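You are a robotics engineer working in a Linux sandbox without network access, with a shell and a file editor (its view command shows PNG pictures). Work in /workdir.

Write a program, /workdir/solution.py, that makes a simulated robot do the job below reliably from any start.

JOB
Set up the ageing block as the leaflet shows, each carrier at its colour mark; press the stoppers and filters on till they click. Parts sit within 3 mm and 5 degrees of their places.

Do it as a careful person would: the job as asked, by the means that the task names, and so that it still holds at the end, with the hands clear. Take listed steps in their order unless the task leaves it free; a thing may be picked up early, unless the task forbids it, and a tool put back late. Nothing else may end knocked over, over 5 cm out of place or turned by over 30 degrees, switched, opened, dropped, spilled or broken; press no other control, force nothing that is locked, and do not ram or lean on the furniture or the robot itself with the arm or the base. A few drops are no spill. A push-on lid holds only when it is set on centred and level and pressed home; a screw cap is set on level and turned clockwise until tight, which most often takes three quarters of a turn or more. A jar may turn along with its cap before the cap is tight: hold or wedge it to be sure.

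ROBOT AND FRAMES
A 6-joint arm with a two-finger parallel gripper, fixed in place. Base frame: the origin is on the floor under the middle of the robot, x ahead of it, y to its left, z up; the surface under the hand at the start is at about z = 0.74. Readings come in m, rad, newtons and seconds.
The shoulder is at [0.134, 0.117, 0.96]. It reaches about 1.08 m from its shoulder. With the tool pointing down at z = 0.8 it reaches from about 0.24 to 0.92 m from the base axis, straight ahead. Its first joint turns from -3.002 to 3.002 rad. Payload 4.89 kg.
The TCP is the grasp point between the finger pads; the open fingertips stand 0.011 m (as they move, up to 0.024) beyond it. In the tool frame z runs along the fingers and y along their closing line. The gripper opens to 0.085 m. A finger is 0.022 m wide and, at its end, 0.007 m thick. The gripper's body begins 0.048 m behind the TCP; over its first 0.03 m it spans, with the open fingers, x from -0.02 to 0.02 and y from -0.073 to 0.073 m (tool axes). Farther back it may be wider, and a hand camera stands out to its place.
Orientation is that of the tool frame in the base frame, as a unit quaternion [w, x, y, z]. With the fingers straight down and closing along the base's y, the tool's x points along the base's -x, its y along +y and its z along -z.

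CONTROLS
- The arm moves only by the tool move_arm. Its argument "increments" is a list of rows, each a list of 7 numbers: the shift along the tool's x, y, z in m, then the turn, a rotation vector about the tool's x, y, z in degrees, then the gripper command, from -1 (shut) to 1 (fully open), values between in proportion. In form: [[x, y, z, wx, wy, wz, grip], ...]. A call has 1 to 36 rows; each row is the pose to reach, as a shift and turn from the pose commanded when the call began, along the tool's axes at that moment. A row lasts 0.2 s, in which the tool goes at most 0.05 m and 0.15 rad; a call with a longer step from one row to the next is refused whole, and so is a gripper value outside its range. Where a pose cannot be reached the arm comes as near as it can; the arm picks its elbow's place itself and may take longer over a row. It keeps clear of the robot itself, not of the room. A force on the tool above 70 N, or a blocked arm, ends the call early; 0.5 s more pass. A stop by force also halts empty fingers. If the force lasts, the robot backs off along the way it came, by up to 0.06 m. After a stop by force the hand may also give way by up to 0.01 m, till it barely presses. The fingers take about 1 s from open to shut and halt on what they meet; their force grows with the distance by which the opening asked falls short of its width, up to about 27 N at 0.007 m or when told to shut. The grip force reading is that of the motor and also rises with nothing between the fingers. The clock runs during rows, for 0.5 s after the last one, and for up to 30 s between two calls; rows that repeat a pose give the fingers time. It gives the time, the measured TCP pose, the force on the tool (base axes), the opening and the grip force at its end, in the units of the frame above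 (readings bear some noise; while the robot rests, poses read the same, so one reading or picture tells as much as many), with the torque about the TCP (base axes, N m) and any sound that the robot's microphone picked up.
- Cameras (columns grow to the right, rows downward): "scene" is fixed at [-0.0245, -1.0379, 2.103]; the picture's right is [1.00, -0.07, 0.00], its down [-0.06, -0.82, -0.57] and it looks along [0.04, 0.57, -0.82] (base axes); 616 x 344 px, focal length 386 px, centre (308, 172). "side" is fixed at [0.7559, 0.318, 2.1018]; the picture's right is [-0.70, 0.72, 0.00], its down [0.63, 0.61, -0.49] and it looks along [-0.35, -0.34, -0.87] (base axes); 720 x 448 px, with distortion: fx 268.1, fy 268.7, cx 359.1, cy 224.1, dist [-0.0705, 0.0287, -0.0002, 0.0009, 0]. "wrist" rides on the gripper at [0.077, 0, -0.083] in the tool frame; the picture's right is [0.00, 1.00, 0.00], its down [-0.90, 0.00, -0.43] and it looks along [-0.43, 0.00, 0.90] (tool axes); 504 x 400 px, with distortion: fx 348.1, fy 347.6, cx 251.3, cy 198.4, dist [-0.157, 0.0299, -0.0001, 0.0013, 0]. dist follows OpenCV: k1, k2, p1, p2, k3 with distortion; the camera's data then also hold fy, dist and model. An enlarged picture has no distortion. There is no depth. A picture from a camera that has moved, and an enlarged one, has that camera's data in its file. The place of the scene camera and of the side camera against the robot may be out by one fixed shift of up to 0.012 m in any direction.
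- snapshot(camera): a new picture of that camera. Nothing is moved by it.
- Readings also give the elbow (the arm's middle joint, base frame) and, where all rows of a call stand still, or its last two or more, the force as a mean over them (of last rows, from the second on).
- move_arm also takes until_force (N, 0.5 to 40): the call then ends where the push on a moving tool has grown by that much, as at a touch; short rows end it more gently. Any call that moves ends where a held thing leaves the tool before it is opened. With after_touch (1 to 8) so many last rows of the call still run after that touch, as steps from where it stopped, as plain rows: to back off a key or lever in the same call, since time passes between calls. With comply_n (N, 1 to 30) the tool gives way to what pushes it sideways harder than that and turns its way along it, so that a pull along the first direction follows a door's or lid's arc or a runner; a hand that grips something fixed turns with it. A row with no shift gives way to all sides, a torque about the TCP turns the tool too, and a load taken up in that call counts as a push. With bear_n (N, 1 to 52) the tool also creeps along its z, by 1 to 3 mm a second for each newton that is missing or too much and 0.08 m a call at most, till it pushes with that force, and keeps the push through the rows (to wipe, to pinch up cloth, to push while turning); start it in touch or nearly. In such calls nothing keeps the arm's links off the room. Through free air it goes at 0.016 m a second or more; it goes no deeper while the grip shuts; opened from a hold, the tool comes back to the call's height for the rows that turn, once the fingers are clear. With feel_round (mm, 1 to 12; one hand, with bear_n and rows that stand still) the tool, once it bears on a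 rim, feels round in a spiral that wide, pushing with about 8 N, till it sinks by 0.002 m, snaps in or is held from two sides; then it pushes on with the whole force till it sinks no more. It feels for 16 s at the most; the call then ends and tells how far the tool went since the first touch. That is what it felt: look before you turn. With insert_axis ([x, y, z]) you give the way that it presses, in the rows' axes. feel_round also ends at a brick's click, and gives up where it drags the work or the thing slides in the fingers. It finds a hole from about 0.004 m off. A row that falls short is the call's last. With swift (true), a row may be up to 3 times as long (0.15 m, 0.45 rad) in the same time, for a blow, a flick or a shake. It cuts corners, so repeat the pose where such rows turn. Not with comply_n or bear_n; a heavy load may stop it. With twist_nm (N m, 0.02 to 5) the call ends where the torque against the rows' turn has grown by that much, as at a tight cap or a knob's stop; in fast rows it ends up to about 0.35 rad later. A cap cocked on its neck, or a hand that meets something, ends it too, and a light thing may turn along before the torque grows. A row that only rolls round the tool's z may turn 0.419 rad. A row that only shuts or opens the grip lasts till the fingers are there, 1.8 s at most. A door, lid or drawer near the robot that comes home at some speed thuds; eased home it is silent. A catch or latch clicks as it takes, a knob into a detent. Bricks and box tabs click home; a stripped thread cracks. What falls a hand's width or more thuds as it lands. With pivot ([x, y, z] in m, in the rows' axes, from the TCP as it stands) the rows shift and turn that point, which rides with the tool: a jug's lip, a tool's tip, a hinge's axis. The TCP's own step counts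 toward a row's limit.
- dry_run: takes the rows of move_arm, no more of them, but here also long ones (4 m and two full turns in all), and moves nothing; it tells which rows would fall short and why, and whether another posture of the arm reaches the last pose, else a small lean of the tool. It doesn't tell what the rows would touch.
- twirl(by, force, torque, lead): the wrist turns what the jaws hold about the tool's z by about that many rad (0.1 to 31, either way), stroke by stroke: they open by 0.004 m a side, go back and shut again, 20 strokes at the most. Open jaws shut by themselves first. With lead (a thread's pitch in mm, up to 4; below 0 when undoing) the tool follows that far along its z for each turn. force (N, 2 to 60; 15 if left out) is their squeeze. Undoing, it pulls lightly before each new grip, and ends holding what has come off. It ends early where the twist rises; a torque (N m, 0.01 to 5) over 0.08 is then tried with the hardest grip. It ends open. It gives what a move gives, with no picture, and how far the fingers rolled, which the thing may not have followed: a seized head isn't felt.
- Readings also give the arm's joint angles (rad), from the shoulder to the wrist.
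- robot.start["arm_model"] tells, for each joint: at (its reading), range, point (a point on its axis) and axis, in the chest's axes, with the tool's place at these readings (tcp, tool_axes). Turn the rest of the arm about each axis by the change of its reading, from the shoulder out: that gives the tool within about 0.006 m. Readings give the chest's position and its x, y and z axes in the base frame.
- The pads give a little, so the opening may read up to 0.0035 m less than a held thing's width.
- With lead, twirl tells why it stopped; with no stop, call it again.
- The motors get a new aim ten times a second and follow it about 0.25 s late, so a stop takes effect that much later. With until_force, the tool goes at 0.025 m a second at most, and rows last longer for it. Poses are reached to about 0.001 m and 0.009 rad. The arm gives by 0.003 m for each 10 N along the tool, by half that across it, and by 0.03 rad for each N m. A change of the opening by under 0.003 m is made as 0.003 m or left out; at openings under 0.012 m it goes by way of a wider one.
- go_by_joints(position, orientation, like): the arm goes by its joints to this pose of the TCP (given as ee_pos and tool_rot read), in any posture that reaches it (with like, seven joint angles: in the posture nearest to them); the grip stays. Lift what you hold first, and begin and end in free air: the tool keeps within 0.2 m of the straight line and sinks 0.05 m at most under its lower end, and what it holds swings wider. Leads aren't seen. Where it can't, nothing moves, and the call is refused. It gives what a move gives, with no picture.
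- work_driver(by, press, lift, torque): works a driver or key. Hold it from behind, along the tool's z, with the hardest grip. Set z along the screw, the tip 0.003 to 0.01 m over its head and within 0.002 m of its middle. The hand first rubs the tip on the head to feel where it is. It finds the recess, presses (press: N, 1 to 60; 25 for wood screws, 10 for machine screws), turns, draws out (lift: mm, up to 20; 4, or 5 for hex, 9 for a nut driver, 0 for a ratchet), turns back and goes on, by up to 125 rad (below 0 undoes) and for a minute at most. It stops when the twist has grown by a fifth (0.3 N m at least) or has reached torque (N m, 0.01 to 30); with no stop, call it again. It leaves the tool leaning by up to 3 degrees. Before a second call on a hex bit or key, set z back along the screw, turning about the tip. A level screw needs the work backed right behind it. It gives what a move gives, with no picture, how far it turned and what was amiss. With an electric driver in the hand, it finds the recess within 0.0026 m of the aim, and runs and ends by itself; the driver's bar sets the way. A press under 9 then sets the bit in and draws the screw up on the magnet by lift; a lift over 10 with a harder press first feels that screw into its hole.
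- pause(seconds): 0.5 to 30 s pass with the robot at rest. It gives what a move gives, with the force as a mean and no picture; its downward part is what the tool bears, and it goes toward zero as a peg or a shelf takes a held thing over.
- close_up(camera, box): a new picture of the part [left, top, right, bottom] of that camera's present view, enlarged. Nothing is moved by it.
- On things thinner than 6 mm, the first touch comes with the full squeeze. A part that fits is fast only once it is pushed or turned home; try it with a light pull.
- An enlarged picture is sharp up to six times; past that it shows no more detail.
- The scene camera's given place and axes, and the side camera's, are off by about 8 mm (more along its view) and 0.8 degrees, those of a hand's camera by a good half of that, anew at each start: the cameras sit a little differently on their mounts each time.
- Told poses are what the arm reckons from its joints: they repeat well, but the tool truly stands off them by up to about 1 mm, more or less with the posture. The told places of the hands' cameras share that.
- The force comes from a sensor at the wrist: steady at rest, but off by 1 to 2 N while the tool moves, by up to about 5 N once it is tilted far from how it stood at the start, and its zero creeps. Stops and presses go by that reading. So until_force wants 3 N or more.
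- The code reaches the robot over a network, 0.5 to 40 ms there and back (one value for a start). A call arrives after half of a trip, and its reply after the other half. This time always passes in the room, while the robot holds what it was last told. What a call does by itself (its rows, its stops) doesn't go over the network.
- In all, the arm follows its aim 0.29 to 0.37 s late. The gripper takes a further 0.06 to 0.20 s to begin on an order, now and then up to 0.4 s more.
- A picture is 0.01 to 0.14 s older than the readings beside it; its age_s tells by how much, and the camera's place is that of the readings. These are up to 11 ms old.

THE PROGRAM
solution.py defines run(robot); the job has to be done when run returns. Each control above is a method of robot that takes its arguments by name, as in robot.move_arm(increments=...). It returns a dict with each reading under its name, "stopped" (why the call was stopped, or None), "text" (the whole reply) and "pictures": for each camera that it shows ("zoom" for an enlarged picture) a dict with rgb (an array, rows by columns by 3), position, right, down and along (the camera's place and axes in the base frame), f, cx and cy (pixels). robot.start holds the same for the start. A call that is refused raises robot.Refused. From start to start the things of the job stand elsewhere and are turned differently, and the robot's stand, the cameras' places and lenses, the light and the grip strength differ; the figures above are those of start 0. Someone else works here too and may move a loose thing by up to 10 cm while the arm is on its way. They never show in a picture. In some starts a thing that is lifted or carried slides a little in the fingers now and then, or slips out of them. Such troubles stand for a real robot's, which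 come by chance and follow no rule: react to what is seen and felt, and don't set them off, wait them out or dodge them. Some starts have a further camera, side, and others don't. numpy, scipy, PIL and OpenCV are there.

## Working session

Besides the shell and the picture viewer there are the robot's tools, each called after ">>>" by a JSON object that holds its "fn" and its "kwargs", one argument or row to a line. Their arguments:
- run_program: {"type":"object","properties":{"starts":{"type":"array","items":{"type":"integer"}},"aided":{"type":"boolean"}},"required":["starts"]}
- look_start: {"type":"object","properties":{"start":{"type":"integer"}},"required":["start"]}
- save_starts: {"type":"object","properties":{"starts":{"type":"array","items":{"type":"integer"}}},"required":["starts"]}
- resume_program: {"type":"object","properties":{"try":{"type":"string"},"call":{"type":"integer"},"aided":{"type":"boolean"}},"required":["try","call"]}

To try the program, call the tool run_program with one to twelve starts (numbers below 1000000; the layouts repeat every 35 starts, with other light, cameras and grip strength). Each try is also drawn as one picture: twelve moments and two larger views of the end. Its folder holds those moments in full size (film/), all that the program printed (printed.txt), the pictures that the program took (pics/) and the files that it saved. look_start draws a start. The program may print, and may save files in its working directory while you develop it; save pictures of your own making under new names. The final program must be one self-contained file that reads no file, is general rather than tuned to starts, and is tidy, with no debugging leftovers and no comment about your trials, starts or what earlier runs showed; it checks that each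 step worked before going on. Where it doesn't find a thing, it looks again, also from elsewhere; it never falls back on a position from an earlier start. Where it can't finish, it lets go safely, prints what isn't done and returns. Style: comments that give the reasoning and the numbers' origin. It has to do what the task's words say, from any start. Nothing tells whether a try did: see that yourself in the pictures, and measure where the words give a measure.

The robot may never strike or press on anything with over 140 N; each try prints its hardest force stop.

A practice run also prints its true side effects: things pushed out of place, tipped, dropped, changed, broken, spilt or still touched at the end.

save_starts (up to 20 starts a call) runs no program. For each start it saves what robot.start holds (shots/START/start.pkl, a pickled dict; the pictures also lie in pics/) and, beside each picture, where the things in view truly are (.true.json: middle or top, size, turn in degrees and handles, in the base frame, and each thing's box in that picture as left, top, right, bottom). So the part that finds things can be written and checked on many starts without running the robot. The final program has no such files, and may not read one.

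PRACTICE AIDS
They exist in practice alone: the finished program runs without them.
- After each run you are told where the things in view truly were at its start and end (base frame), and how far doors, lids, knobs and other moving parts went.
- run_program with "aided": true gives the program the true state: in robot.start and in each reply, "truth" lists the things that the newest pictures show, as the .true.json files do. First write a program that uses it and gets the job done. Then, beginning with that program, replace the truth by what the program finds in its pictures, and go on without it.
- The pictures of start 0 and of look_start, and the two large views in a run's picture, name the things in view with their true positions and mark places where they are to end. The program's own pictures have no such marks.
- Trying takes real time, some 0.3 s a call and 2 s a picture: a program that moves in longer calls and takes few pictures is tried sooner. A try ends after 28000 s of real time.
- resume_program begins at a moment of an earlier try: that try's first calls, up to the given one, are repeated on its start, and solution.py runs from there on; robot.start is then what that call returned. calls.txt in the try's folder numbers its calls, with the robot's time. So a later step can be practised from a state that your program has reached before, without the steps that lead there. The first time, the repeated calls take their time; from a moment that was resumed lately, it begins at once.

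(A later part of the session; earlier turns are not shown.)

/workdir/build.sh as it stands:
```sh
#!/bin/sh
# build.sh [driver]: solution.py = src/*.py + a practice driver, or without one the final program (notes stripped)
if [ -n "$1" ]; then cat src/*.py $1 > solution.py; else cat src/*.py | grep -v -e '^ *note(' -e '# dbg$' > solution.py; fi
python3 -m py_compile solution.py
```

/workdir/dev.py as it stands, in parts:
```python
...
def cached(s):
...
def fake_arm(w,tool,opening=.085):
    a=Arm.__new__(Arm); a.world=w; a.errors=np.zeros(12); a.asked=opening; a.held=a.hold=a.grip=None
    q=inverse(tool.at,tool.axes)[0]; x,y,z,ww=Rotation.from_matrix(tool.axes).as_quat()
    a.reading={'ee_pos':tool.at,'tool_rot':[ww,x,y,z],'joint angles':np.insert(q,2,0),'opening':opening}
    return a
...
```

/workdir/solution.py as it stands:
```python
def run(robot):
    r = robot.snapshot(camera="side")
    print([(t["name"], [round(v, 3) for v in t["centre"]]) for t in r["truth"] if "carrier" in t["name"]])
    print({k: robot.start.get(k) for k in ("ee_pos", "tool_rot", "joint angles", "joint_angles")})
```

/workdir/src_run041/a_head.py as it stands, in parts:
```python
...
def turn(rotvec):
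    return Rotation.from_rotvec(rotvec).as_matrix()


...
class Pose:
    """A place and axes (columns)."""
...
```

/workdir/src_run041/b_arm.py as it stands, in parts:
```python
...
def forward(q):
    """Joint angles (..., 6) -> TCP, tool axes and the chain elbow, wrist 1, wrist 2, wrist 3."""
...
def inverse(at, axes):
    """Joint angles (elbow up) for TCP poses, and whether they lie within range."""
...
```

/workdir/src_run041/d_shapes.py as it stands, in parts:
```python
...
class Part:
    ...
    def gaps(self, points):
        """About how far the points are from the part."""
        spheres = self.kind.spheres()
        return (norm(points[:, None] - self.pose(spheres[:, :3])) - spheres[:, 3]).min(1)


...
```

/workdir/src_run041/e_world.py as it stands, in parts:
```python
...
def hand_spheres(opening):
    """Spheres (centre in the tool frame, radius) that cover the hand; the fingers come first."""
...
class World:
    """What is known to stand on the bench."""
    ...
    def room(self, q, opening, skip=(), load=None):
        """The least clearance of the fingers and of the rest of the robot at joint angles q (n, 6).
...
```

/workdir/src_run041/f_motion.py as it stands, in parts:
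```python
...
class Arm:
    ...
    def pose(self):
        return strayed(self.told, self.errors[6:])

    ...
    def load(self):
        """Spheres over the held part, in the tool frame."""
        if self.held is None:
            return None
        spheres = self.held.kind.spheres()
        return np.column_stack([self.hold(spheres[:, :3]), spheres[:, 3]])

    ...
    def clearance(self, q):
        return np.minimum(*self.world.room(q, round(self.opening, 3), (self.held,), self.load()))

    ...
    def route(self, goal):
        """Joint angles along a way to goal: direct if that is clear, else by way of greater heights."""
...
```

```bash
cd /workdir && ./build.sh drv/log.py && cat dev.py | head -90; cat runs/041_start1059/pics/217_zoom.json | head -c 900; echo; ls runs/041_start1059 | grep -v '^n[0-9]'
```

```text
import glob,pickle,json,time,sys
for _f in sorted(glob.glob('/workdir/src/*.py')): exec(compile(open(_f).read(),_f,'exec'))
np.set_printoptions(precision=4,suppress=True,linewidth=170)
def draw(pic,curves,sc=1,label=''):
    im=cv2.resize(pic.rgb[:,:,::-1].copy(),None,fx=sc,fy=sc,interpolation=cv2.INTER_CUBIC)
    for pts,col in curves:
        for u in pic.project(np.reshape(pts,(-1,3))):
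            u=(u+0.5)*sc-0.5
            if np.abs(u).max()<5000: cv2.circle(im,(int(round(u[0]*8)),int(round(u[1]*8))),6,col,-1,cv2.LINE_AA,3)
    if label: cv2.putText(im,label,(3,14),0,0.45,(0,255,255),1)
    return im
def mont(ims,cols,out='pics/m.png',sc=1):
    h=max(i.shape[0] for i in ims); w=max(i.shape[1] for i in ims); rows=(len(ims)+cols-1)//cols
    M=np.zeros((rows*h,cols*w,3),np.uint8)
    for k,i in enumerate(ims): M[k//cols*h:k//cols*h+i.shape[0],k%cols*w:k%cols*w+i.shape[1]]=i if i.ndim==3 else i[...,None]
    if sc!=1: M=cv2.resize(M,None,fx=sc,fy=sc,interpolation=cv2.INTER_AREA)
    cv2.imwrite(out,M)
NAMES={'ageing tube':TUBE,'bored stopper':STOPPER,'air filter':FILTER,'dial thermometer':THERMOMETER,'specimen carrier':CARRIER}
def mkpic(r,eye): return Picture(r['data'],Pose(r['at'],r['axes']),r["opening"],np.r_[eye,np.zeros(6)])
def data(s):
    D=pickle.load(open(sorted(glob.glob(f'/workdir/runs/*_start{s}/data.pkl'))[-1],'rb'))
    for k in ('cal','far','near'): D[k]=[mkpic(r,D['eye']) for r in D[k]]
    D['close']=[(t,[mkpic(r,D['eye']) for r in p]) for t,p in D['close']]; D['block']=Pose(*D['block'])
    return D
def have(): return sorted({int(f.split('start')[1].split('/')[0]) for f in glob.glob('/workdir/runs/*/data.pkl')})
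def tpose(t):
    "pose from truth (yaw convention: axis leans toward yaw-90?)"
    return Pose(t['centre'],tilted(t['tilt'],np.radians(t['yaw'])))
def topview(points,mid,truth=()):
    ch=Chart(SHOULDER+0.72*level(mid),mid,(1.0,1.5),0.003)
    im=np.zeros(ch.shape+(3,),np.uint8)
    p=points[np.argsort(points[:,2])]; c=np.round(ch.cells(p)).astype(int); ok=((c>=0)&(c<ch.shape)).all(1)
    col=cv2.applyColorMap(np.clip((p[ok,2]-0.74)/0.3*255,0,255).astype(np.uint8)[:,None],cv2.COLORMAP_TURBO)[:,0]
    im[c[ok,0],c[ok,1]]=col
    for t in truth:
        if t['name'] in NAMES: cv2.circle(im,tuple(np.round(ch.cells(np.array(t['centre']))).astype(int)[::-1].tolist()),7,(255,255,255),1)
    return np.ascontiguousarray(im[::-1,::-1])
import os
def true_parts(D):
    "Parts fitted from truth + close views"
    out=[]
    for t,P in D['close']:
        k=NAMES[t['name']]; best=None
        for dy in ((0,) if t['tilt']<3 or t['tilt']>177 else (0,90,180,270)):
            p0=Pose(t['centre'],tilted(t['tilt'],np.radians(t['yaw']+dy)))
            x,dev,sh=fit_outline(lambda x,pic:k.outline(p0.nudged(x),pic.camera.at),[.003]*3+[.05]*3,P,(.003,.002,.001,.0006))
            if best is None or sh.sum()>best[0]: best=sh.sum(),p0.nudged(x)
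        out.append((t['name'],best[1].at,best[1].axes,t['tilt']))
    return out
def cached(s):
    f=f'/workdir/cache/{s}.pkl'
    if not os.path.exists(f):
        os.makedirs('/workdir/cache',exist_ok=True)
        D=data(s); w=World(); w.fixtures[BLOCK]=D['block']; find_boards(w,D['far']+D['near'])
        pickle.dump(dict(fix={k.name:(p.at,p.axes) for k,p in w.fixtures.items()},cloud=stereo_cloud([D['far'],D['near']]).astype(np.float32),parts=true_parts(D)),open(f,'wb'))
    C=pickle.load(open(f,'rb')); w=World()
    for fx in (BLOCK,TUBE_BOARD,CARRIER_BOARD): w.fixtures[fx]=Pose(*C['fix'][fx.name])
    w.parts=[Part(NAMES[n],Pose(a,b)) for n,a,b,_ in C['parts']]
    return w,C['cloud'].astype(float)
def note(*a,**k): pass
def loadpic(r):
    p=Picture.__new__(Picture); p.rgb=r['rgb']; p.height,p.width=p.rgb.shape[:2]; p.f=r['f']; p.centre=r['centre']; p.camera=p.told=Pose(*r['cam'])
    p.open=r['open'].copy() if r['open'].dtype==bool else np.unpackbits(r['open']).reshape(p.height,p.width).astype(bool)
    return p
def fake_arm(w,tool,opening=.085):
    a=Arm.__new__(Arm); a.world=w; a.errors=np.zeros(12); a.asked=opening; a.held=a.hold=a.grip=None
    q=inverse(tool.at,tool.axes)[0]; x,y,z,ww=Rotation.from_matrix(tool.axes).as_quat()
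    a.reading={'ee_pos':tool.at,'tool_rot':[ww,x,y,z],'joint angles':np.insert(q,2,0),'opening':opening}
    return a
def runpic(d,n,eye,opening=.085):
    f=glob.glob(f'{d}/pics/{n:03d}_*.json')[0]; j=json.load(open(f)); j['rgb']=cv2.imread(f[:-5]+'.png')[:,:,::-1]
    cam=Pose(j['position'],np.column_stack([j['right'],j['down'],j['along']]))
    tool=cam*Pose(LENS,turn([0,-np.radians(LENS_LEAN),0])@turn(np.pi/2*UP)).inverse()
    return Picture(j,tool,opening,np.r_[eye,np.zeros(12-len(eye))])
def wrist_numbers(d): return sorted(int(os.path.basename(f).split('_')[0]) for f in glob.glob(f'{d}/pics/*_wrist.png'))
import re
class Held:
    def __init__(s,r):
        s.pose=Pose(*r['tool']); s.hold=Pose(*r['hold']); s.opening=r['opening']; s.held=Part({k.name:k for k in NAMES.values()}[r['kind']]); s.grip=Grip(s.hold,r['width'],0)
def pairs(runs):
    "(dir, taken pkl, [held pkls])"
    for d in sorted(d for r in runs for d in glob.glob(f'/workdir/runs/{r:03d}_start*')):
        cur=None
        for l in open(d+'/log.txt'):
            m=re.search(r'^\d+ (taken|held) .*\[n(\d+)\]',l)
            if m and os.path.exists(f'{d}/n{m[2]}.pkl'):
                r=pickle.load(open(f'{d}/n{m[2]}.pkl','rb')); r['n']=int(m[2])
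                if m[1]=='taken': cur=r
                elif cur: yield d.split('/')[-1],cur,r; cur=None
{"position": [0.8688, -0.3482, 0.9569], "right": [0.9613, 0.2757, 0.0033], "down": [0.1316, -0.4692, 0.8732], "along": [0.2423, -0.8389, -0.4873], "f": 1316.5, "cx": 284.8, "cy": 412.0, "age_s": 0.099}
calls.txt
film
film.png
log.txt
pics
printed.txt
solution.py
```

```bash
cd /workdir && python3 - <<'E'
from dev import *
d='runs/041_start1059'
def toolof(n):
    j=json.load(open(glob.glob(f'{d}/pics/{n:03d}_*.json')[0]))
    cam=Pose(j['position'],np.column_stack([j['right'],j['down'],j['along']]))
    return cam*Pose(LENS,turn([0,-np.radians(LENS_LEAN),0])@turn(np.pi/2*UP)).inverse()
for n in (234,236,238,240,245): t=toolof(n); print(n,t.at,t.axis,inverse(t.at,t.axes)[0])
start,goal=toolof(240),toolof(245)
w,cloud=cached(9)
for p in w.parts:
    if p.kind is CARRIER and abs(p.pose.at[1]+.467)<.01: p.pose=Pose((.725,.01,.822),np.eye(3)); C=p
    if p.kind is THERMOMETER: p.pose=None
a=fake_arm(w,start,.043)
path=a.route(goal); at,axes,_=forward(path)
solo=World(); solo.parts=[C]
f,r=solo.room(path,.043)
sp=hand_spheres(.043)
for k in range(len(path)):
    c=at[k]+sp[:,:3]@axes[k].T; g=solo.gaps(c)-sp[:,3]
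    if g.min()<.05: print(k,at[k],path[k],round(g.min(),4),sp[g.argmin()],round(a.clearance(path[k:k+1])[0],4))
print(len(path))
E
```

```text
234 [0.6972 0.0557 0.9312] [ 0.1729  0.0801 -0.9817] [-0.1657  0.357   1.7649  2.2808  1.4631 -0.6132]
236 [0.707  0.1338 0.9214] [ 0.1007 -0.3739 -0.922 ] [0.142  0.5073 1.5755 2.1334 1.9654 1.4229]
238 [0.7068 0.1325 0.9204] [ 0.1089 -0.3748 -0.9207] [0.1407 0.505  1.5856 2.1505 1.9675 1.4207]
240 [0.6972 0.0564 0.9308] [ 0.174   0.0837 -0.9812] [-0.1661  0.3571  1.7664  2.2828  1.4592 -0.6066]
245 [0.689  0.038  0.8271] [ 0.6696  0.5457 -0.5039] [-0.4838  0.7359  2.177   3.5051  0.6526  1.9695]
0 [0.6974 0.0563 0.9361] [-0.1661  0.351   1.7594  2.2698  1.4592 -0.6065] 0.028 [ 0.0105 -0.0285  0.0221  0.    ] 0.028
1 [0.6976 0.0563 0.9414] [-0.1661  0.3448  1.7524  2.2567  1.4592 -0.6065] 0.0312 [ 0.0105 -0.0285  0.0221  0.    ] 0.0312
2 [0.6977 0.0563 0.9468] [-0.1661  0.3387  1.7455  2.2435  1.4592 -0.6065] 0.0349 [ 0.0105 -0.0285  0.0221  0.    ] 0.032
3 [0.6977 0.0563 0.9521] [-0.1661  0.3325  1.7385  2.2304  1.4592 -0.6065] 0.039 [ 0.0105 -0.0285  0.0221  0.    ] 0.032
4 [0.6977 0.0563 0.9575] [-0.1661  0.3264  1.7315  2.2173  1.4592 -0.6065] 0.0435 [ 0.0105 -0.0285  0.0221  0.    ] 0.032
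5 [0.6976 0.0563 0.9629] [-0.1661  0.3203  1.7245  2.2042  1.4592 -0.6065] 0.047 [ 0.     0.    -0.27   0.043] 0.032
6 [0.6974 0.0563 0.9683] [-0.1661  0.3141  1.7175  2.1911  1.4592 -0.6065] 0.047 [ 0.     0.    -0.27   0.043] 0.032
7 [0.6972 0.0564 0.9737] [-0.1661  0.308   1.7106  2.178   1.4592 -0.6065] 0.047 [ 0.     0.    -0.27   0.043] 0.032
8 [0.6979 0.0562 0.9728] [-0.1691  0.3083  1.7149  2.1867  1.4516 -0.5822] 0.047 [ 0.     0.    -0.27   0.043] 0.032
9 [0.6985 0.0561 0.9719] [-0.1721  0.3087  1.7192  2.1954  1.444  -0.5579] 0.047 [ 0.     0.    -0.27   0.043] 0.032
10 [0.6992 0.0559 0.971 ] [-0.1751  0.309   1.7235  2.2042  1.4364 -0.5336] 0.047 [ 0.     0.    -0.27   0.043] 0.032
11 [0.6999 0.0558 0.9702] [-0.1781  0.3094  1.7278  2.2129  1.4288 -0.5093] 0.047 [ 0.     0.    -0.27   0.043] 0.032
12 [0.7005 0.0556 0.9693] [-0.1811  0.3097  1.7321  2.2217  1.4212 -0.485 ] 0.047 [ 0.     0.    -0.27   0.043] 0.032
13 [0.7012 0.0555 0.9685] [-0.1841  0.31    1.7365  2.2304  1.4136 -0.4607] 0.047 [ 0.     0.    -0.27   0.043] 0.032
14 [0.7018 0.0553 0.9677] [-0.1871  0.3104  1.7408  2.2391  1.406  -0.4364] 0.047 [ 0.     0.    -0.27   0.043] 0.032
15 [0.7024 0.0552 0.967 ] [-0.1901  0.3107  1.7451  2.2479  1.3984 -0.4121] 0.047 [ 0.     0.    -0.27   0.043] 0.032
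16 [0.703  0.055  0.9662] [-0.1931  0.3111  1.7494  2.2566  1.3908 -0.3878] 0.047 [ 0.     0.    -0.27   0.043] 0.032
17 [0.7036 0.0548 0.9655] [-0.1961  0.3114  1.7537  2.2653  1.3831 -0.3635] 0.047 [ 0.     0.    -0.27   0.043] 0.032
18 [0.7042 0.0547 0.9648] [-0.1991  0.3117  1.758   2.2741  1.3755 -0.3392] 0.047 [ 0.     0.    -0.27   0.043] 0.032
19 [0.7047 0.0545 0.9641] [-0.2021  0.3121  1.7623  2.2828  1.3679 -0.3149] 0.0464 [ 0.0105 -0.0285  0.0221  0.    ] 0.032
20 [0.7053 0.0543 0.9634] [-0.205   0.3124  1.7667  2.2916  1.3603 -0.2906] 0.0456 [ 0.0105 -0.0285  0.0221  0.    ] 0.032
21 [0.7059 0.0541 0.9628] [-0.208   0.3128  1.771   2.3003  1.3527 -0.2663] 0.0449 [ 0.0105 -0.0285  0.0221  0.    ] 0.032
22 [0.7064 0.0539 0.9621] [-0.211   0.3131  1.7753  2.309   1.3451 -0.242 ] 0.0442 [ 0.0105 -0.0285  0.0221  0.    ] 0.032
23 [0.7069 0.0538 0.9615] [-0.214   0.3134  1.7796  2.3178  1.3375 -0.2177] 0.0435 [ 0.0105 -0.0285  0.0221  0.    ] 0.032
24 [0.7074 0.0536 0.9609] [-0.217   0.3138  1.7839  2.3265  1.3299 -0.1934] 0.0429 [ 0.0105 -0.0285  0.0221  0.    ] 0.032
25 [0.7079 0.0534 0.9604] [-0.22    0.3141  1.7882  2.3353  1.3223 -0.1691] 0.0423 [ 0.     -0.0255  0.0181  0.004 ] 0.032
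26 [0.7084 0.0532 0.9598] [-0.223   0.3144  1.7926  2.344   1.3147 -0.1448] 0.0415 [ 0.     -0.0255  0.0181  0.004 ] 0.032
27 [0.7089 0.053  0.9593] [-0.226   0.3148  1.7969  2.3527  1.307  -0.1205] 0.0408 [-0.0105 -0.0285  0.0221  0.    ] 0.032
28 [0.7094 0.0528 0.9588] [-0.229   0.3151  1.8012  2.3615  1.2994 -0.0962] 0.0399 [-0.0105 -0.0285  0.0221  0.    ] 0.032
29 [0.7098 0.0526 0.9583] [-0.232   0.3155  1.8055  2.3702  1.2918 -0.0719] 0.0391 [-0.0105 -0.0285  0.0221  0.    ] 0.032
30 [0.7103 0.0524 0.9578] [-0.235   0.3158  1.8098  2.3789  1.2842 -0.0475] 0.0383 [-0.0105 -0.0285  0.0221  0.    ] 0.032
31 [0.7107 0.0522 0.9574] [-0.238   0.3161  1.8141  2.3877  1.2766 -0.0232] 0.0375 [-0.0105 -0.0285  0.0221  0.    ] 0.032
32 [0.7111 0.052  0.9569] [-0.241   0.3165  1.8184  2.3964  1.269   0.0011] 0.0368 [-0.0105 -0.0285  0.0221  0.    ] 0.032
33 [0.7115 0.0518 0.9565] [-0.244   0.3168  1.8228  2.4052  1.2614  0.0254] 0.036 [-0.0105 -0.0285  0.0221  0.    ] 0.032
34 [0.7119 0.0516 0.9561] [-0.247   0.3172  1.8271  2.4139  1.2538  0.0497] 0.0353 [-0.0105 -0.0285  0.0221  0.    ] 0.032
35 [0.7123 0.0514 0.9558] [-0.25    0.3175  1.8314  2.4226  1.2462  0.074 ] 0.0347 [-0.0105 -0.0285  0.0221  0.    ] 0.032
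36 [0.7126 0.0512 0.9554] [-0.253   0.3178  1.8357  2.4314  1.2386  0.0983] 0.034 [-0.0105 -0.0285  0.0221  0.    ] 0.032
37 [0.713  0.051  0.9551] [-0.256   0.3182  1.84    2.4401  1.2309  0.1226] 0.0334 [-0.0105 -0.0285  0.0221  0.    ] 0.032
38 [0.7133 0.0508 0.9548] [-0.259   0.3185  1.8443  2.4488  1.2233  0.1469] 0.0328 [-0.0105 -0.0285  0.0221  0.    ] 0.032
39 [0.7136 0.0506 0.9545] [-0.262   0.3189  1.8487  2.4576  1.2157  0.1712] 0.0322 [-0.0105 -0.0285  0.0221  0.    ] 0.032
40 [0.7139 0.0504 0.9542] [-0.265   0.3192  1.853   2.4663  1.2081  0.1955] 0.0317 [-0.0105 -0.0285  0.0221  0.    ] 0.0317
41 [0.7142 0.0501 0.9539] [-0.268   0.3195  1.8573  2.4751  1.2005  0.2198] 0.0312 [-0.0105 -0.0285  0.0221  0.    ] 0.0312
42 [0.7145 0.0499 0.9537] [-0.271   0.3199  1.8616  2.4838  1.1929  0.2441] 0.0307 [-0.0105 -0.0285  0.0221  0.    ] 0.0307
43 [0.7147 0.0497 0.9535] [-0.274   0.3202  1.8659  2.4925  1.1853  0.2684] 0.0303 [-0.0105 -0.0285  0.0221  0.    ] 0.0303
44 [0.715  0.0495 0.9533] [-0.277   0.3206  1.8702  2.5013  1.1777  0.2927] 0.0299 [-0.0105 -0.0285  0.0221  0.    ] 0.0299
45 [0.7152 0.0493 0.9531] [-0.28    0.3209  1.8746  2.51    1.1701  0.317 ] 0.0295 [-0.0105 -0.0285  0.0221  0.    ] 0.0295
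46 [0.7154 0.049  0.9529] [-0.283   0.3212  1.8789  2.5187  1.1625  0.3413] 0.0292 [-0.0105 -0.0285  0.0221  0.    ] 0.0292
47 [0.7156 0.0488 0.9528] [-0.286   0.3216  1.8832  2.5275  1.1548  0.3656] 0.0289 [-0.0105 -0.0285  0.0221  0.    ] 0.0289
48 [0.7158 0.0486 0.9527] [-0.289   0.3219  1.8875  2.5362  1.1472  0.3899] 0.0286 [-0.0105 -0.0285  0.0221  0.    ] 0.0286
49 [0.7159 0.0484 0.9526] [-0.292   0.3223  1.8918  2.545   1.1396  0.4142] 0.0284 [-0.0105 -0.0285  0.0221  0.    ] 0.0284
50 [0.7161 0.0482 0.9525] [-0.295   0.3226  1.8961  2.5537  1.132   0.4385] 0.0282 [-0.0105 -0.0285  0.0221  0.    ] 0.0282
51 [0.7162 0.0479 0.9524] [-0.298   0.3229  1.9004  2.5624  1.1244  0.4628] 0.0281 [-0.0105 -0.0285  0.0221  0.    ] 0.0281
52 [0.7163 0.0477 0.9523] [-0.301   0.3233  1.9048  2.5712  1.1168  0.4871] 0.028 [-0.0105 -0.0285  0.0221  0.    ] 0.028
53 [0.7164 0.0475 0.9523] [-0.304   0.3236  1.9091  2.5799  1.1092  0.5114] 0.0279 [-0.0105 -0.0285  0.0221  0.    ] 0.0279
54 [0.7165 0.0473 0.9523] [-0.307   0.324   1.9134  2.5886  1.1016  0.5357] 0.0279 [-0.0105 -0.0285  0.0221  0.    ] 0.0279
55 [0.7166 0.047  0.9523] [-0.31    0.3243  1.9177  2.5974  1.094   0.56  ] 0.0279 [-0.0105 -0.0285  0.0221  0.    ] 0.0279
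56 [0.7166 0.0468 0.9523] [-0.313   0.3246  1.922   2.6061  1.0864  0.5843] 0.028 [-0.0105 -0.0285  0.0221  0.    ] 0.028
57 [0.7167 0.0466 0.9523] [-0.316   0.325   1.9263  2.6149  1.0787  0.6086] 0.0281 [-0.0105 -0.0285  0.0221  0.    ] 0.0281
58 [0.7167 0.0464 0.9524] [-0.3189  0.3253  1.9307  2.6236  1.0711  0.6329] 0.0283 [-0.0105 -0.0285  0.0221  0.    ] 0.0283
59 [0.7167 0.0461 0.9524] [-0.3219  0.3256  1.935   2.6323  1.0635  0.6572] 0.0285 [-0.0105 -0.0285  0.0221  0.    ] 0.0285
60 [0.7167 0.0459 0.9525] [-0.3249  0.326   1.9393  2.6411  1.0559  0.6815] 0.0287 [-0.0105 -0.0285  0.0221  0.    ] 0.0287
61 [0.7166 0.0457 0.9526] [-0.3279  0.3263  1.9436  2.6498  1.0483  0.7058] 0.029 [-0.0105 -0.0285  0.0221  0.    ] 0.029
62 [0.7166 0.0455 0.9527] [-0.3309  0.3267  1.9479  2.6585  1.0407  0.7301] 0.0293 [-0.0105 -0.0285  0.0221  0.    ] 0.0293
63 [0.7165 0.0453 0.9529] [-0.3339  0.327   1.9522  2.6673  1.0331  0.7544] 0.0296 [-0.0105 -0.0285  0.0221  0.    ] 0.0296
64 [0.7164 0.045  0.953 ] [-0.3369  0.3273  1.9565  2.676   1.0255  0.7787] 0.03 [-0.0105 -0.0285  0.0221  0.    ] 0.03
65 [0.7163 0.0448 0.9532] [-0.3399  0.3277  1.9609  2.6848  1.0179  0.803 ] 0.0304 [-0.0105 -0.0285  0.0221  0.    ] 0.0304
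66 [0.7162 0.0446 0.9534] [-0.3429  0.328   1.9652  2.6935  1.0103  0.8273] 0.0309 [-0.0105 -0.0285  0.0221  0.    ] 0.0309
67 [0.716  0.0444 0.9536] [-0.3459  0.3284  1.9695  2.7022  1.0026  0.8516] 0.0314 [-0.0105 -0.0285  0.0221  0.    ] 0.0314
68 [0.7159 0.0442 0.9538] [-0.3489  0.3287  1.9738  2.711   0.995   0.8759] 0.0319 [-0.0105 -0.0285  0.0221  0.    ] 0.0319
69 [0.7157 0.044  0.954 ] [-0.3519  0.329   1.9781  2.7197  0.9874  0.9002] 0.0325 [-0.0105 -0.0285  0.0221  0.    ] 0.032
70 [0.7155 0.0438 0.9542] [-0.3549  0.3294  1.9824  2.7284  0.9798  0.9245] 0.0331 [-0.0105 -0.0285  0.0221  0.    ] 0.032
71 [0.7153 0.0436 0.9545] [-0.3579  0.3297  1.9868  2.7372  0.9722  0.9488] 0.0337 [-0.0105 -0.0285  0.0221  0.    ] 0.032
72 [0.7151 0.0434 0.9548] [-0.3609  0.3301  1.9911  2.7459  0.9646  0.9731] 0.0344 [-0.0105 -0.0285  0.0221  0.    ] 0.032
73 [0.7148 0.0431 0.9551] [-0.3639  0.3304  1.9954  2.7547  0.957   0.9974] 0.0351 [-0.0105 -0.0285  0.0221  0.    ] 0.032
74 [0.7145 0.0429 0.9554] [-0.3669  0.3307  1.9997  2.7634  0.9494  1.0217] 0.0358 [-0.0105 -0.0285  0.0221  0.    ] 0.032
75 [0.7143 0.0427 0.9557] [-0.3699  0.3311  2.004   2.7721  0.9418  1.046 ] 0.0365 [-0.0105 -0.0285  0.0221  0.    ] 0.032
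76 [0.7139 0.0425 0.956 ] [-0.3729  0.3314  2.0083  2.7809  0.9342  1.0703] 0.0373 [-0.0105 -0.0285  0.0221  0.    ] 0.032
77 [0.7136 0.0424 0.9564] [-0.3759  0.3318  2.0127  2.7896  0.9265  1.0946] 0.0381 [-0.0105 -0.0285  0.0221  0.    ] 0.032
78 [0.7133 0.0422 0.9567] [-0.3789  0.3321  2.017   2.7984  0.9189  1.119 ] 0.039 [-0.0105 -0.0285  0.0221  0.    ] 0.032
79 [0.7129 0.042  0.9571] [-0.3819  0.3324  2.0213  2.8071  0.9113  1.1433] 0.0398 [-0.0105 -0.0285  0.0221  0.    ] 0.032
80 [0.7125 0.0418 0.9575] [-0.3849  0.3328  2.0256  2.8158  0.9037  1.1676] 0.0407 [-0.0105 -0.0285  0.0221  0.    ] 0.032
81 [0.7121 0.0416 0.9579] [-0.3879  0.3331  2.0299  2.8246  0.8961  1.1919] 0.0416 [-0.0105 -0.0285  0.0221  0.    ] 0.032
82 [0.7117 0.0414 0.9583] [-0.3909  0.3335  2.0342  2.8333  0.8885  1.2162] 0.0426 [-0.0105 -0.0285  0.0221  0.    ] 0.032
83 [0.7113 0.0412 0.9587] [-0.3939  0.3338  2.0385  2.842   0.8809  1.2405] 0.0436 [-0.0105 -0.0285  0.0221  0.    ] 0.032
84 [0.7108 0.0411 0.9592] [-0.3969  0.3341  2.0429  2.8508  0.8733  1.2648] 0.0446 [-0.0105 -0.0285  0.0221  0.    ] 0.032
85 [0.7103 0.0409 0.9596] [-0.3999  0.3345  2.0472  2.8595  0.8657  1.2891] 0.0455 [-0.0105 -0.0215  0.0221  0.    ] 0.032
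86 [0.7098 0.0407 0.9601] [-0.4029  0.3348  2.0515  2.8683  0.8581  1.3134] 0.0464 [-0.0105 -0.0215  0.0221  0.    ] 0.032
87 [0.7093 0.0406 0.9606] [-0.4059  0.3352  2.0558  2.877   0.8504  1.3377] 0.047 [ 0.     0.    -0.27   0.043] 0.032
88 [0.7088 0.0404 0.9611] [-0.4089  0.3355  2.0601  2.8857  0.8428  1.362 ] 0.047 [ 0.     0.    -0.27   0.043] 0.032
89 [0.7082 0.0402 0.9616] [-0.4119  0.3358  2.0644  2.8945  0.8352  1.3863] 0.047 [ 0.     0.    -0.27   0.043] 0.032
90 [0.7077 0.0401 0.9621] [-0.4149  0.3362  2.0688  2.9032  0.8276  1.4106] 0.047 [ 0.     0.    -0.27   0.043] 0.032
91 [0.7071 0.04   0.9627] [-0.4179  0.3365  2.0731  2.9119  0.82    1.4349] 0.047 [ 0.     0.    -0.27   0.043] 0.032
92 [0.7064 0.0398 0.9632] [-0.4209  0.3369  2.0774  2.9207  0.8124  1.4592] 0.047 [ 0.     0.    -0.27   0.043] 0.032
93 [0.7058 0.0397 0.9638] [-0.4239  0.3372  2.0817  2.9294  0.8048  1.4835] 0.047 [ 0.     0.    -0.27   0.043] 0.032
94 [0.7052 0.0395 0.9643] [-0.4269  0.3375  2.086   2.9382  0.7972  1.5078] 0.047 [ 0.     0.    -0.27   0.043] 0.032
95 [0.7045 0.0394 0.9649] [-0.4299  0.3379  2.0903  2.9469  0.7896  1.5321] 0.047 [ 0.     0.    -0.27   0.043] 0.032
96 [0.7038 0.0393 0.9655] [-0.4329  0.3382  2.0946  2.9556  0.782   1.5564] 0.047 [ 0.     0.    -0.27   0.043] 0.032
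97 [0.7031 0.0392 0.9661] [-0.4358  0.3385  2.099   2.9644  0.7743  1.5807] 0.047 [ 0.     0.    -0.27   0.043] 0.032
98 [0.7024 0.0391 0.9667] [-0.4388  0.3389  2.1033  2.9731  0.7667  1.605 ] 0.047 [ 0.     0.    -0.27   0.043] 0.032
99 [0.7016 0.0389 0.9673] [-0.4418  0.3392  2.1076  2.9818  0.7591  1.6293] 0.047 [ 0.     0.    -0.27   0.043] 0.032
100 [0.7008 0.0388 0.968 ] [-0.4448  0.3396  2.1119  2.9906  0.7515  1.6536] 0.047 [ 0.     0.    -0.27   0.043] 0.032
101 [0.7    0.0387 0.9686] [-0.4478  0.3399  2.1162  2.9993  0.7439  1.6779] 0.047 [ 0.     0.    -0.27   0.043] 0.032
102 [0.6992 0.0386 0.9693] [-0.4508  0.3402  2.1205  3.0081  0.7363  1.7022] 0.047 [ 0.     0.    -0.27   0.043] 0.032
103 [0.6984 0.0386 0.97  ] [-0.4538  0.3406  2.1249  3.0168  0.7287  1.7265] 0.047 [ 0.     0.    -0.27   0.043] 0.032
104 [0.6976 0.0385 0.9706] [-0.4568  0.3409  2.1292  3.0255  0.7211  1.7508] 0.047 [ 0.     0.    -0.27   0.043] 0.032
105 [0.6967 0.0384 0.9713] [-0.4598  0.3413  2.1335  3.0343  0.7135  1.7751] 0.047 [ 0.     0.    -0.27   0.043] 0.032
106 [0.6958 0.0383 0.972 ] [-0.4628  0.3416  2.1378  3.043   0.7059  1.7994] 0.047 [ 0.     0.    -0.27   0.043] 0.032
107 [0.6949 0.0383 0.9727] [-0.4658  0.3419  2.1421  3.0517  0.6982  1.8237] 0.047 [ 0.     0.    -0.27   0.043] 0.032
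108 [0.694  0.0382 0.9734] [-0.4688  0.3423  2.1464  3.0605  0.6906  1.848 ] 0.047 [ 0.     0.    -0.27   0.043] 0.032
109 [0.693  0.0382 0.9742] [-0.4718  0.3426  2.1507  3.0692  0.683   1.8723] 0.047 [ 0.     0.    -0.27   0.043] 0.032
110 [0.692  0.0381 0.9749] [-0.4748  0.343   2.1551  3.078   0.6754  1.8966] 0.047 [ 0.     0.    -0.27   0.043] 0.032
111 [0.6911 0.0381 0.9756] [-0.4778  0.3433  2.1594  3.0867  0.6678  1.9209] 0.047 [ 0.     0.    -0.27   0.043] 0.032
112 [0.6901 0.0381 0.9764] [-0.4808  0.3436  2.1637  3.0954  0.6602  1.9452] 0.047 [ 0.     0.    -0.27   0.043] 0.032
113 [0.689  0.038  0.9772] [-0.4838  0.344   2.168   3.1042  0.6526  1.9695] 0.047 [ 0.     0.    -0.27   0.043] 0.032
114 [0.6898 0.0377 0.9729] [-0.4838  0.3552  2.1683  3.1156  0.6526  1.9695] 0.047 [ 0.     0.    -0.27   0.043] 0.032
115 [0.6905 0.0373 0.9686] [-0.4838  0.3664  2.1685  3.1271  0.6526  1.9695] 0.047 [ 0.     0.    -0.27   0.043] 0.032
116 [0.6911 0.037  0.9644] [-0.4838  0.3776  2.1688  3.1385  0.6526  1.9695] 0.047 [ 0.     0.    -0.27   0.043] 0.032
117 [0.6917 0.0366 0.9601] [-0.4838  0.3888  2.169   3.15    0.6526  1.9695] 0.047 [ 0.     0.    -0.27   0.043] 0.032
118 [0.6923 0.0363 0.9558] [-0.4838  0.4     2.1693  3.1614  0.6526  1.9695] 0.047 [ 0.     0.    -0.27   0.043] 0.032
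119 [0.6928 0.0361 0.9515] [-0.4838  0.4112  2.1696  3.1729  0.6526  1.9695] 0.043 [-0.0105  0.0215  0.0221  0.    ] 0.032
120 [0.6933 0.0358 0.9472] [-0.4838  0.4224  2.1698  3.1844  0.6526  1.9695] 0.0389 [-0.0105  0.0215  0.0221  0.    ] 0.032
121 [0.6937 0.0356 0.9429] [-0.4838  0.4336  2.1701  3.1958  0.6526  1.9695] 0.0348 [-0.0105  0.0215  0.0221  0.    ] 0.032
122 [0.6941 0.0354 0.9386] [-0.4838  0.4448  2.1703  3.2073  0.6526  1.9695] 0.0308 [-0.0105  0.0285  0.0221  0.    ] 0.0308
123 [0.6944 0.0352 0.9343] [-0.4838  0.456   2.1706  3.2187  0.6526  1.9695] 0.0267 [-0.0105  0.0285  0.0221  0.    ] 0.0267
124 [0.6947 0.0351 0.93  ] [-0.4838  0.4671  2.1708  3.2302  0.6526  1.9695] 0.0227 [-0.0105  0.0285  0.0221  0.    ] 0.0227
125 [0.695  0.0349 0.9257] [-0.4838  0.4783  2.1711  3.2416  0.6526  1.9695] 0.0188 [-0.0105  0.0285  0.0221  0.    ] 0.0188
126 [0.6952 0.0348 0.9214] [-0.4838  0.4895  2.1714  3.2531  0.6526  1.9695] 0.0152 [-0.0105  0.0285  0.0221  0.    ] 0.0152
127 [0.6954 0.0347 0.9171] [-0.4838  0.5007  2.1716  3.2645  0.6526  1.9695] 0.0117 [-0.007   0.0255  0.0181  0.004 ] 0.0117
128 [0.6955 0.0347 0.9128] [-0.4838  0.5119  2.1719  3.276   0.6526  1.9695] 0.0088 [-0.007   0.0255  0.0181  0.004 ] 0.0088
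129 [0.6956 0.0346 0.9084] [-0.4838  0.5231  2.1721  3.2874  0.6526  1.9695] 0.0061 [-0.007   0.0255  0.0111  0.004 ] 0.0061
130 [0.6956 0.0346 0.9041] [-0.4838  0.5343  2.1724  3.2989  0.6526  1.9695] 0.0039 [-0.007   0.0255  0.0111  0.004 ] 0.0039
131 [0.6956 0.0346 0.8998] [-0.4838  0.5455  2.1726  3.3104  0.6526  1.9695] 0.0024 [-0.007   0.0265  0.0031  0.005 ] 0.0024
132 [0.6956 0.0346 0.8955] [-0.4838  0.5567  2.1729  3.3218  0.6526  1.9695] 0.002 [-0.007   0.0265  0.0031  0.005 ] 0.002
133 [0.6955 0.0347 0.8912] [-0.4838  0.5679  2.1732  3.3333  0.6526  1.9695] 0.0021 [-0.007   0.0265  0.0031  0.005 ] 0.0021
134 [0.6954 0.0347 0.8869] [-0.4838  0.5791  2.1734  3.3447  0.6526  1.9695] 0.0023 [-0.007   0.0265  0.0031  0.005 ] 0.0023
135 [0.6952 0.0348 0.8826] [-0.4838  0.5903  2.1737  3.3562  0.6526  1.9695] 0.0025 [-0.007   0.0265  0.0031  0.005 ] 0.0025
136 [0.695  0.0349 0.8783] [-0.4838  0.6015  2.1739  3.3676  0.6526  1.9695] 0.0027 [-0.007   0.0265  0.0031  0.005 ] 0.0027
137 [0.6947 0.0351 0.874 ] [-0.4838  0.6127  2.1742  3.3791  0.6526  1.9695] 0.003 [-0.007   0.0265  0.0031  0.005 ] 0.003
138 [0.6944 0.0352 0.8697] [-0.4838  0.6239  2.1744  3.3905  0.6526  1.9695] 0.0033 [-0.007   0.0265  0.0031  0.005 ] 0.0033
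139 [0.6941 0.0354 0.8654] [-0.4838  0.6351  2.1747  3.402   0.6526  1.9695] 0.0037 [-0.007   0.0265  0.0031  0.005 ] 0.0037
140 [0.6937 0.0356 0.8611] [-0.4838  0.6463  2.175   3.4135  0.6526  1.9695] 0.0042 [-0.007   0.0265  0.0031  0.005 ] 0.0042
141 [0.6932 0.0358 0.8568] [-0.4838  0.6575  2.1752  3.4249  0.6526  1.9695] 0.0047 [-0.007   0.0265  0.0031  0.005 ] 0.0047
142 [0.6928 0.0361 0.8526] [-0.4838  0.6687  2.1755  3.4364  0.6526  1.9695] 0.0052 [-0.007   0.0265  0.0031  0.005 ] 0.0052
143 [0.6922 0.0364 0.8483] [-0.4838  0.6799  2.1757  3.4478  0.6526  1.9695] 0.0058 [-0.007   0.0265  0.0031  0.005 ] 0.0058
144 [0.6917 0.0366 0.844 ] [-0.4838  0.6911  2.176   3.4593  0.6526  1.9695] 0.0064 [-0.007   0.0265  0.0031  0.005 ] 0.0064
145 [0.6911 0.037  0.8398] [-0.4838  0.7023  2.1763  3.4707  0.6526  1.9695] 0.0067 [-0.0105  0.0285  0.0221  0.    ] 0.0067
146 [0.6904 0.0373 0.8356] [-0.4838  0.7135  2.1765  3.4822  0.6526  1.9695] 0.0046 [-0.0105  0.0285  0.0221  0.    ] 0.0046
147 [0.6898 0.0377 0.8313] [-0.4838  0.7247  2.1768  3.4936  0.6526  1.9695] 0.0035 [-0.007   0.0255  0.0181  0.004 ] 0.0035
148 [0.689  0.038  0.8271] [-0.4838  0.7359  2.177   3.5051  0.6526  1.9695] 0.003 [-0.007   0.0255  0.0111  0.004 ] 0.003
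149
```

```bash
cd /workdir && cat t_sc.py | head -30; grep -h "inspect carrier" runs/0{35,36,37,38,39,40,41}_start*/log.txt | python3 -c "
import sys,re,numpy as np
S=[];L=[]
for l in sys.stdin:
    n=[float(x) for x in re.findall(r'-?\d+\.?\d*(?:e-?\d+)?',l)]
    (S if n[5]<20 else L).append(n[1])
print(len(S),np.sort(S)[:25].round(2),np.median(S)); print(np.sort(L).round(2))
"; grep -h "candidate carrier" runs/0{35,36,37,38,39,40,41}_start*/log.txt | awk '{print $4}' | sort -n | head -20 | tr '\n' ' '; cat plansim.py
```

```text
import glob,re,collections,numpy as np
S=dict(thermometer=.39,tube=.68,carrier=.62,stopper=.72,filter=.9); H=collections.defaultdict(list)
for f in sorted(glob.glob('runs/0[2-4]?_start*/log.txt')):
    if int(f[5:8])<28 or '036_start48' in f: continue
    L=open(f).read().split('\n')
    for a,b in zip(L,L[1:]):
        m=re.match(r'\d+ inspect (\w+) ([\d.e-]+) \[(.*)\] ([\d.e-]+)',a)
        if m: H[m[1],'gripped' if f' plan {m[1]}' in b else 'other'].append(float(m[2])/S[m[1]])
bins=[0,.7,.8,.9,1,1.05,1.1,1.15,1.2,1.3,1.4,3]; print(bins)
for k in sorted(H): print('%-12s %-8s'%k,np.histogram(H[k],bins)[0])
302 [0.78 0.79 0.79 0.79 0.8  0.8  0.81 0.81 0.82 0.82 0.82 0.82 0.82 0.82
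 0.82 0.82 0.82 0.82 0.82 0.83 0.83 0.83 0.83 0.83 0.83] 0.90805
[0.1  0.31 0.32 0.33 0.43 0.45 0.55 0.58 0.64 0.64 0.65 0.85 0.9  0.9
 0.93 0.93 0.94 0.95 1.  ]
0.434 0.4504 0.4911 0.5101 0.5175 0.5193 0.5327 0.535 0.5351 0.5367 0.5407 0.5461 0.5583 0.559 0.5655 0.567 0.5692 0.5694 0.5727 0.5767 "offline: plan the whole job from perturbed true poses"
from dev import *
import sys
def sim(s,seed,move=0.0):
    rng=np.random.default_rng(seed)
    w,cloud=cached(s); w.cloud=cloud; map_clutter(w)
    for p in w.parts:
        p.pose=p.pose.nudged(np.r_[rng.normal(0,.001,2),rng.normal(0,.0005),0,0,rng.normal(0,.02)])
    names="b1 b2 b3 hole".split(); *bores,hole=[Socket(n,x) for n,x in zip(names,BLOCK.holes[:,0])]
    for p,b in zip([p for p in w.parts if p.kind is CARRIER],bores): p.hue=b.hue=np.eye(3)[bores.index(b)]
    log=[]
    for kind,socket in [(THERMOMETER,hole)]+[(k,b) for k in (TUBE,CARRIER,STOPPER,FILTER) for b in bores]:
        seat=socket.seat(w.fixtures[BLOCK],kind)
        for n in range(8):
            parts=candidates(w,kind,socket); first=in_the_way(w,kind,seat) or parts
            part=min(first,key=lambda p:plan_seating(w,p,seat).cost) if len(first)>1 else first[0]
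            try: part,plan=plan_step(w,part,seat if part in parts else None)
            except Trouble as t: log.append(f'FAIL {kind.name}'); break
            part.pose=plan.drop*plan.grip.hold
            if plan.grip.gape<GAPE: log.append(f'narrow {part}')
            if plan.seating: part.placed=True; socket.parts[kind]=part; break
            log.append(f'move {part}'[:9])
            part.pose=part.pose.nudged(np.r_[rng.normal(0,.001,2),0,0,0,rng.normal(0,.02)])
        else: log.append(f'LOOP {kind.name}')
    return log
for s in map(int,sys.argv[2:]):
    for seed in range(int(sys.argv[1])): print(s,seed,sim(s,seed),flush=True)grep: runs/037_start*/log.txt: No such file or directory
grep: runs/037_start*/log.txt: No such file or directory
```

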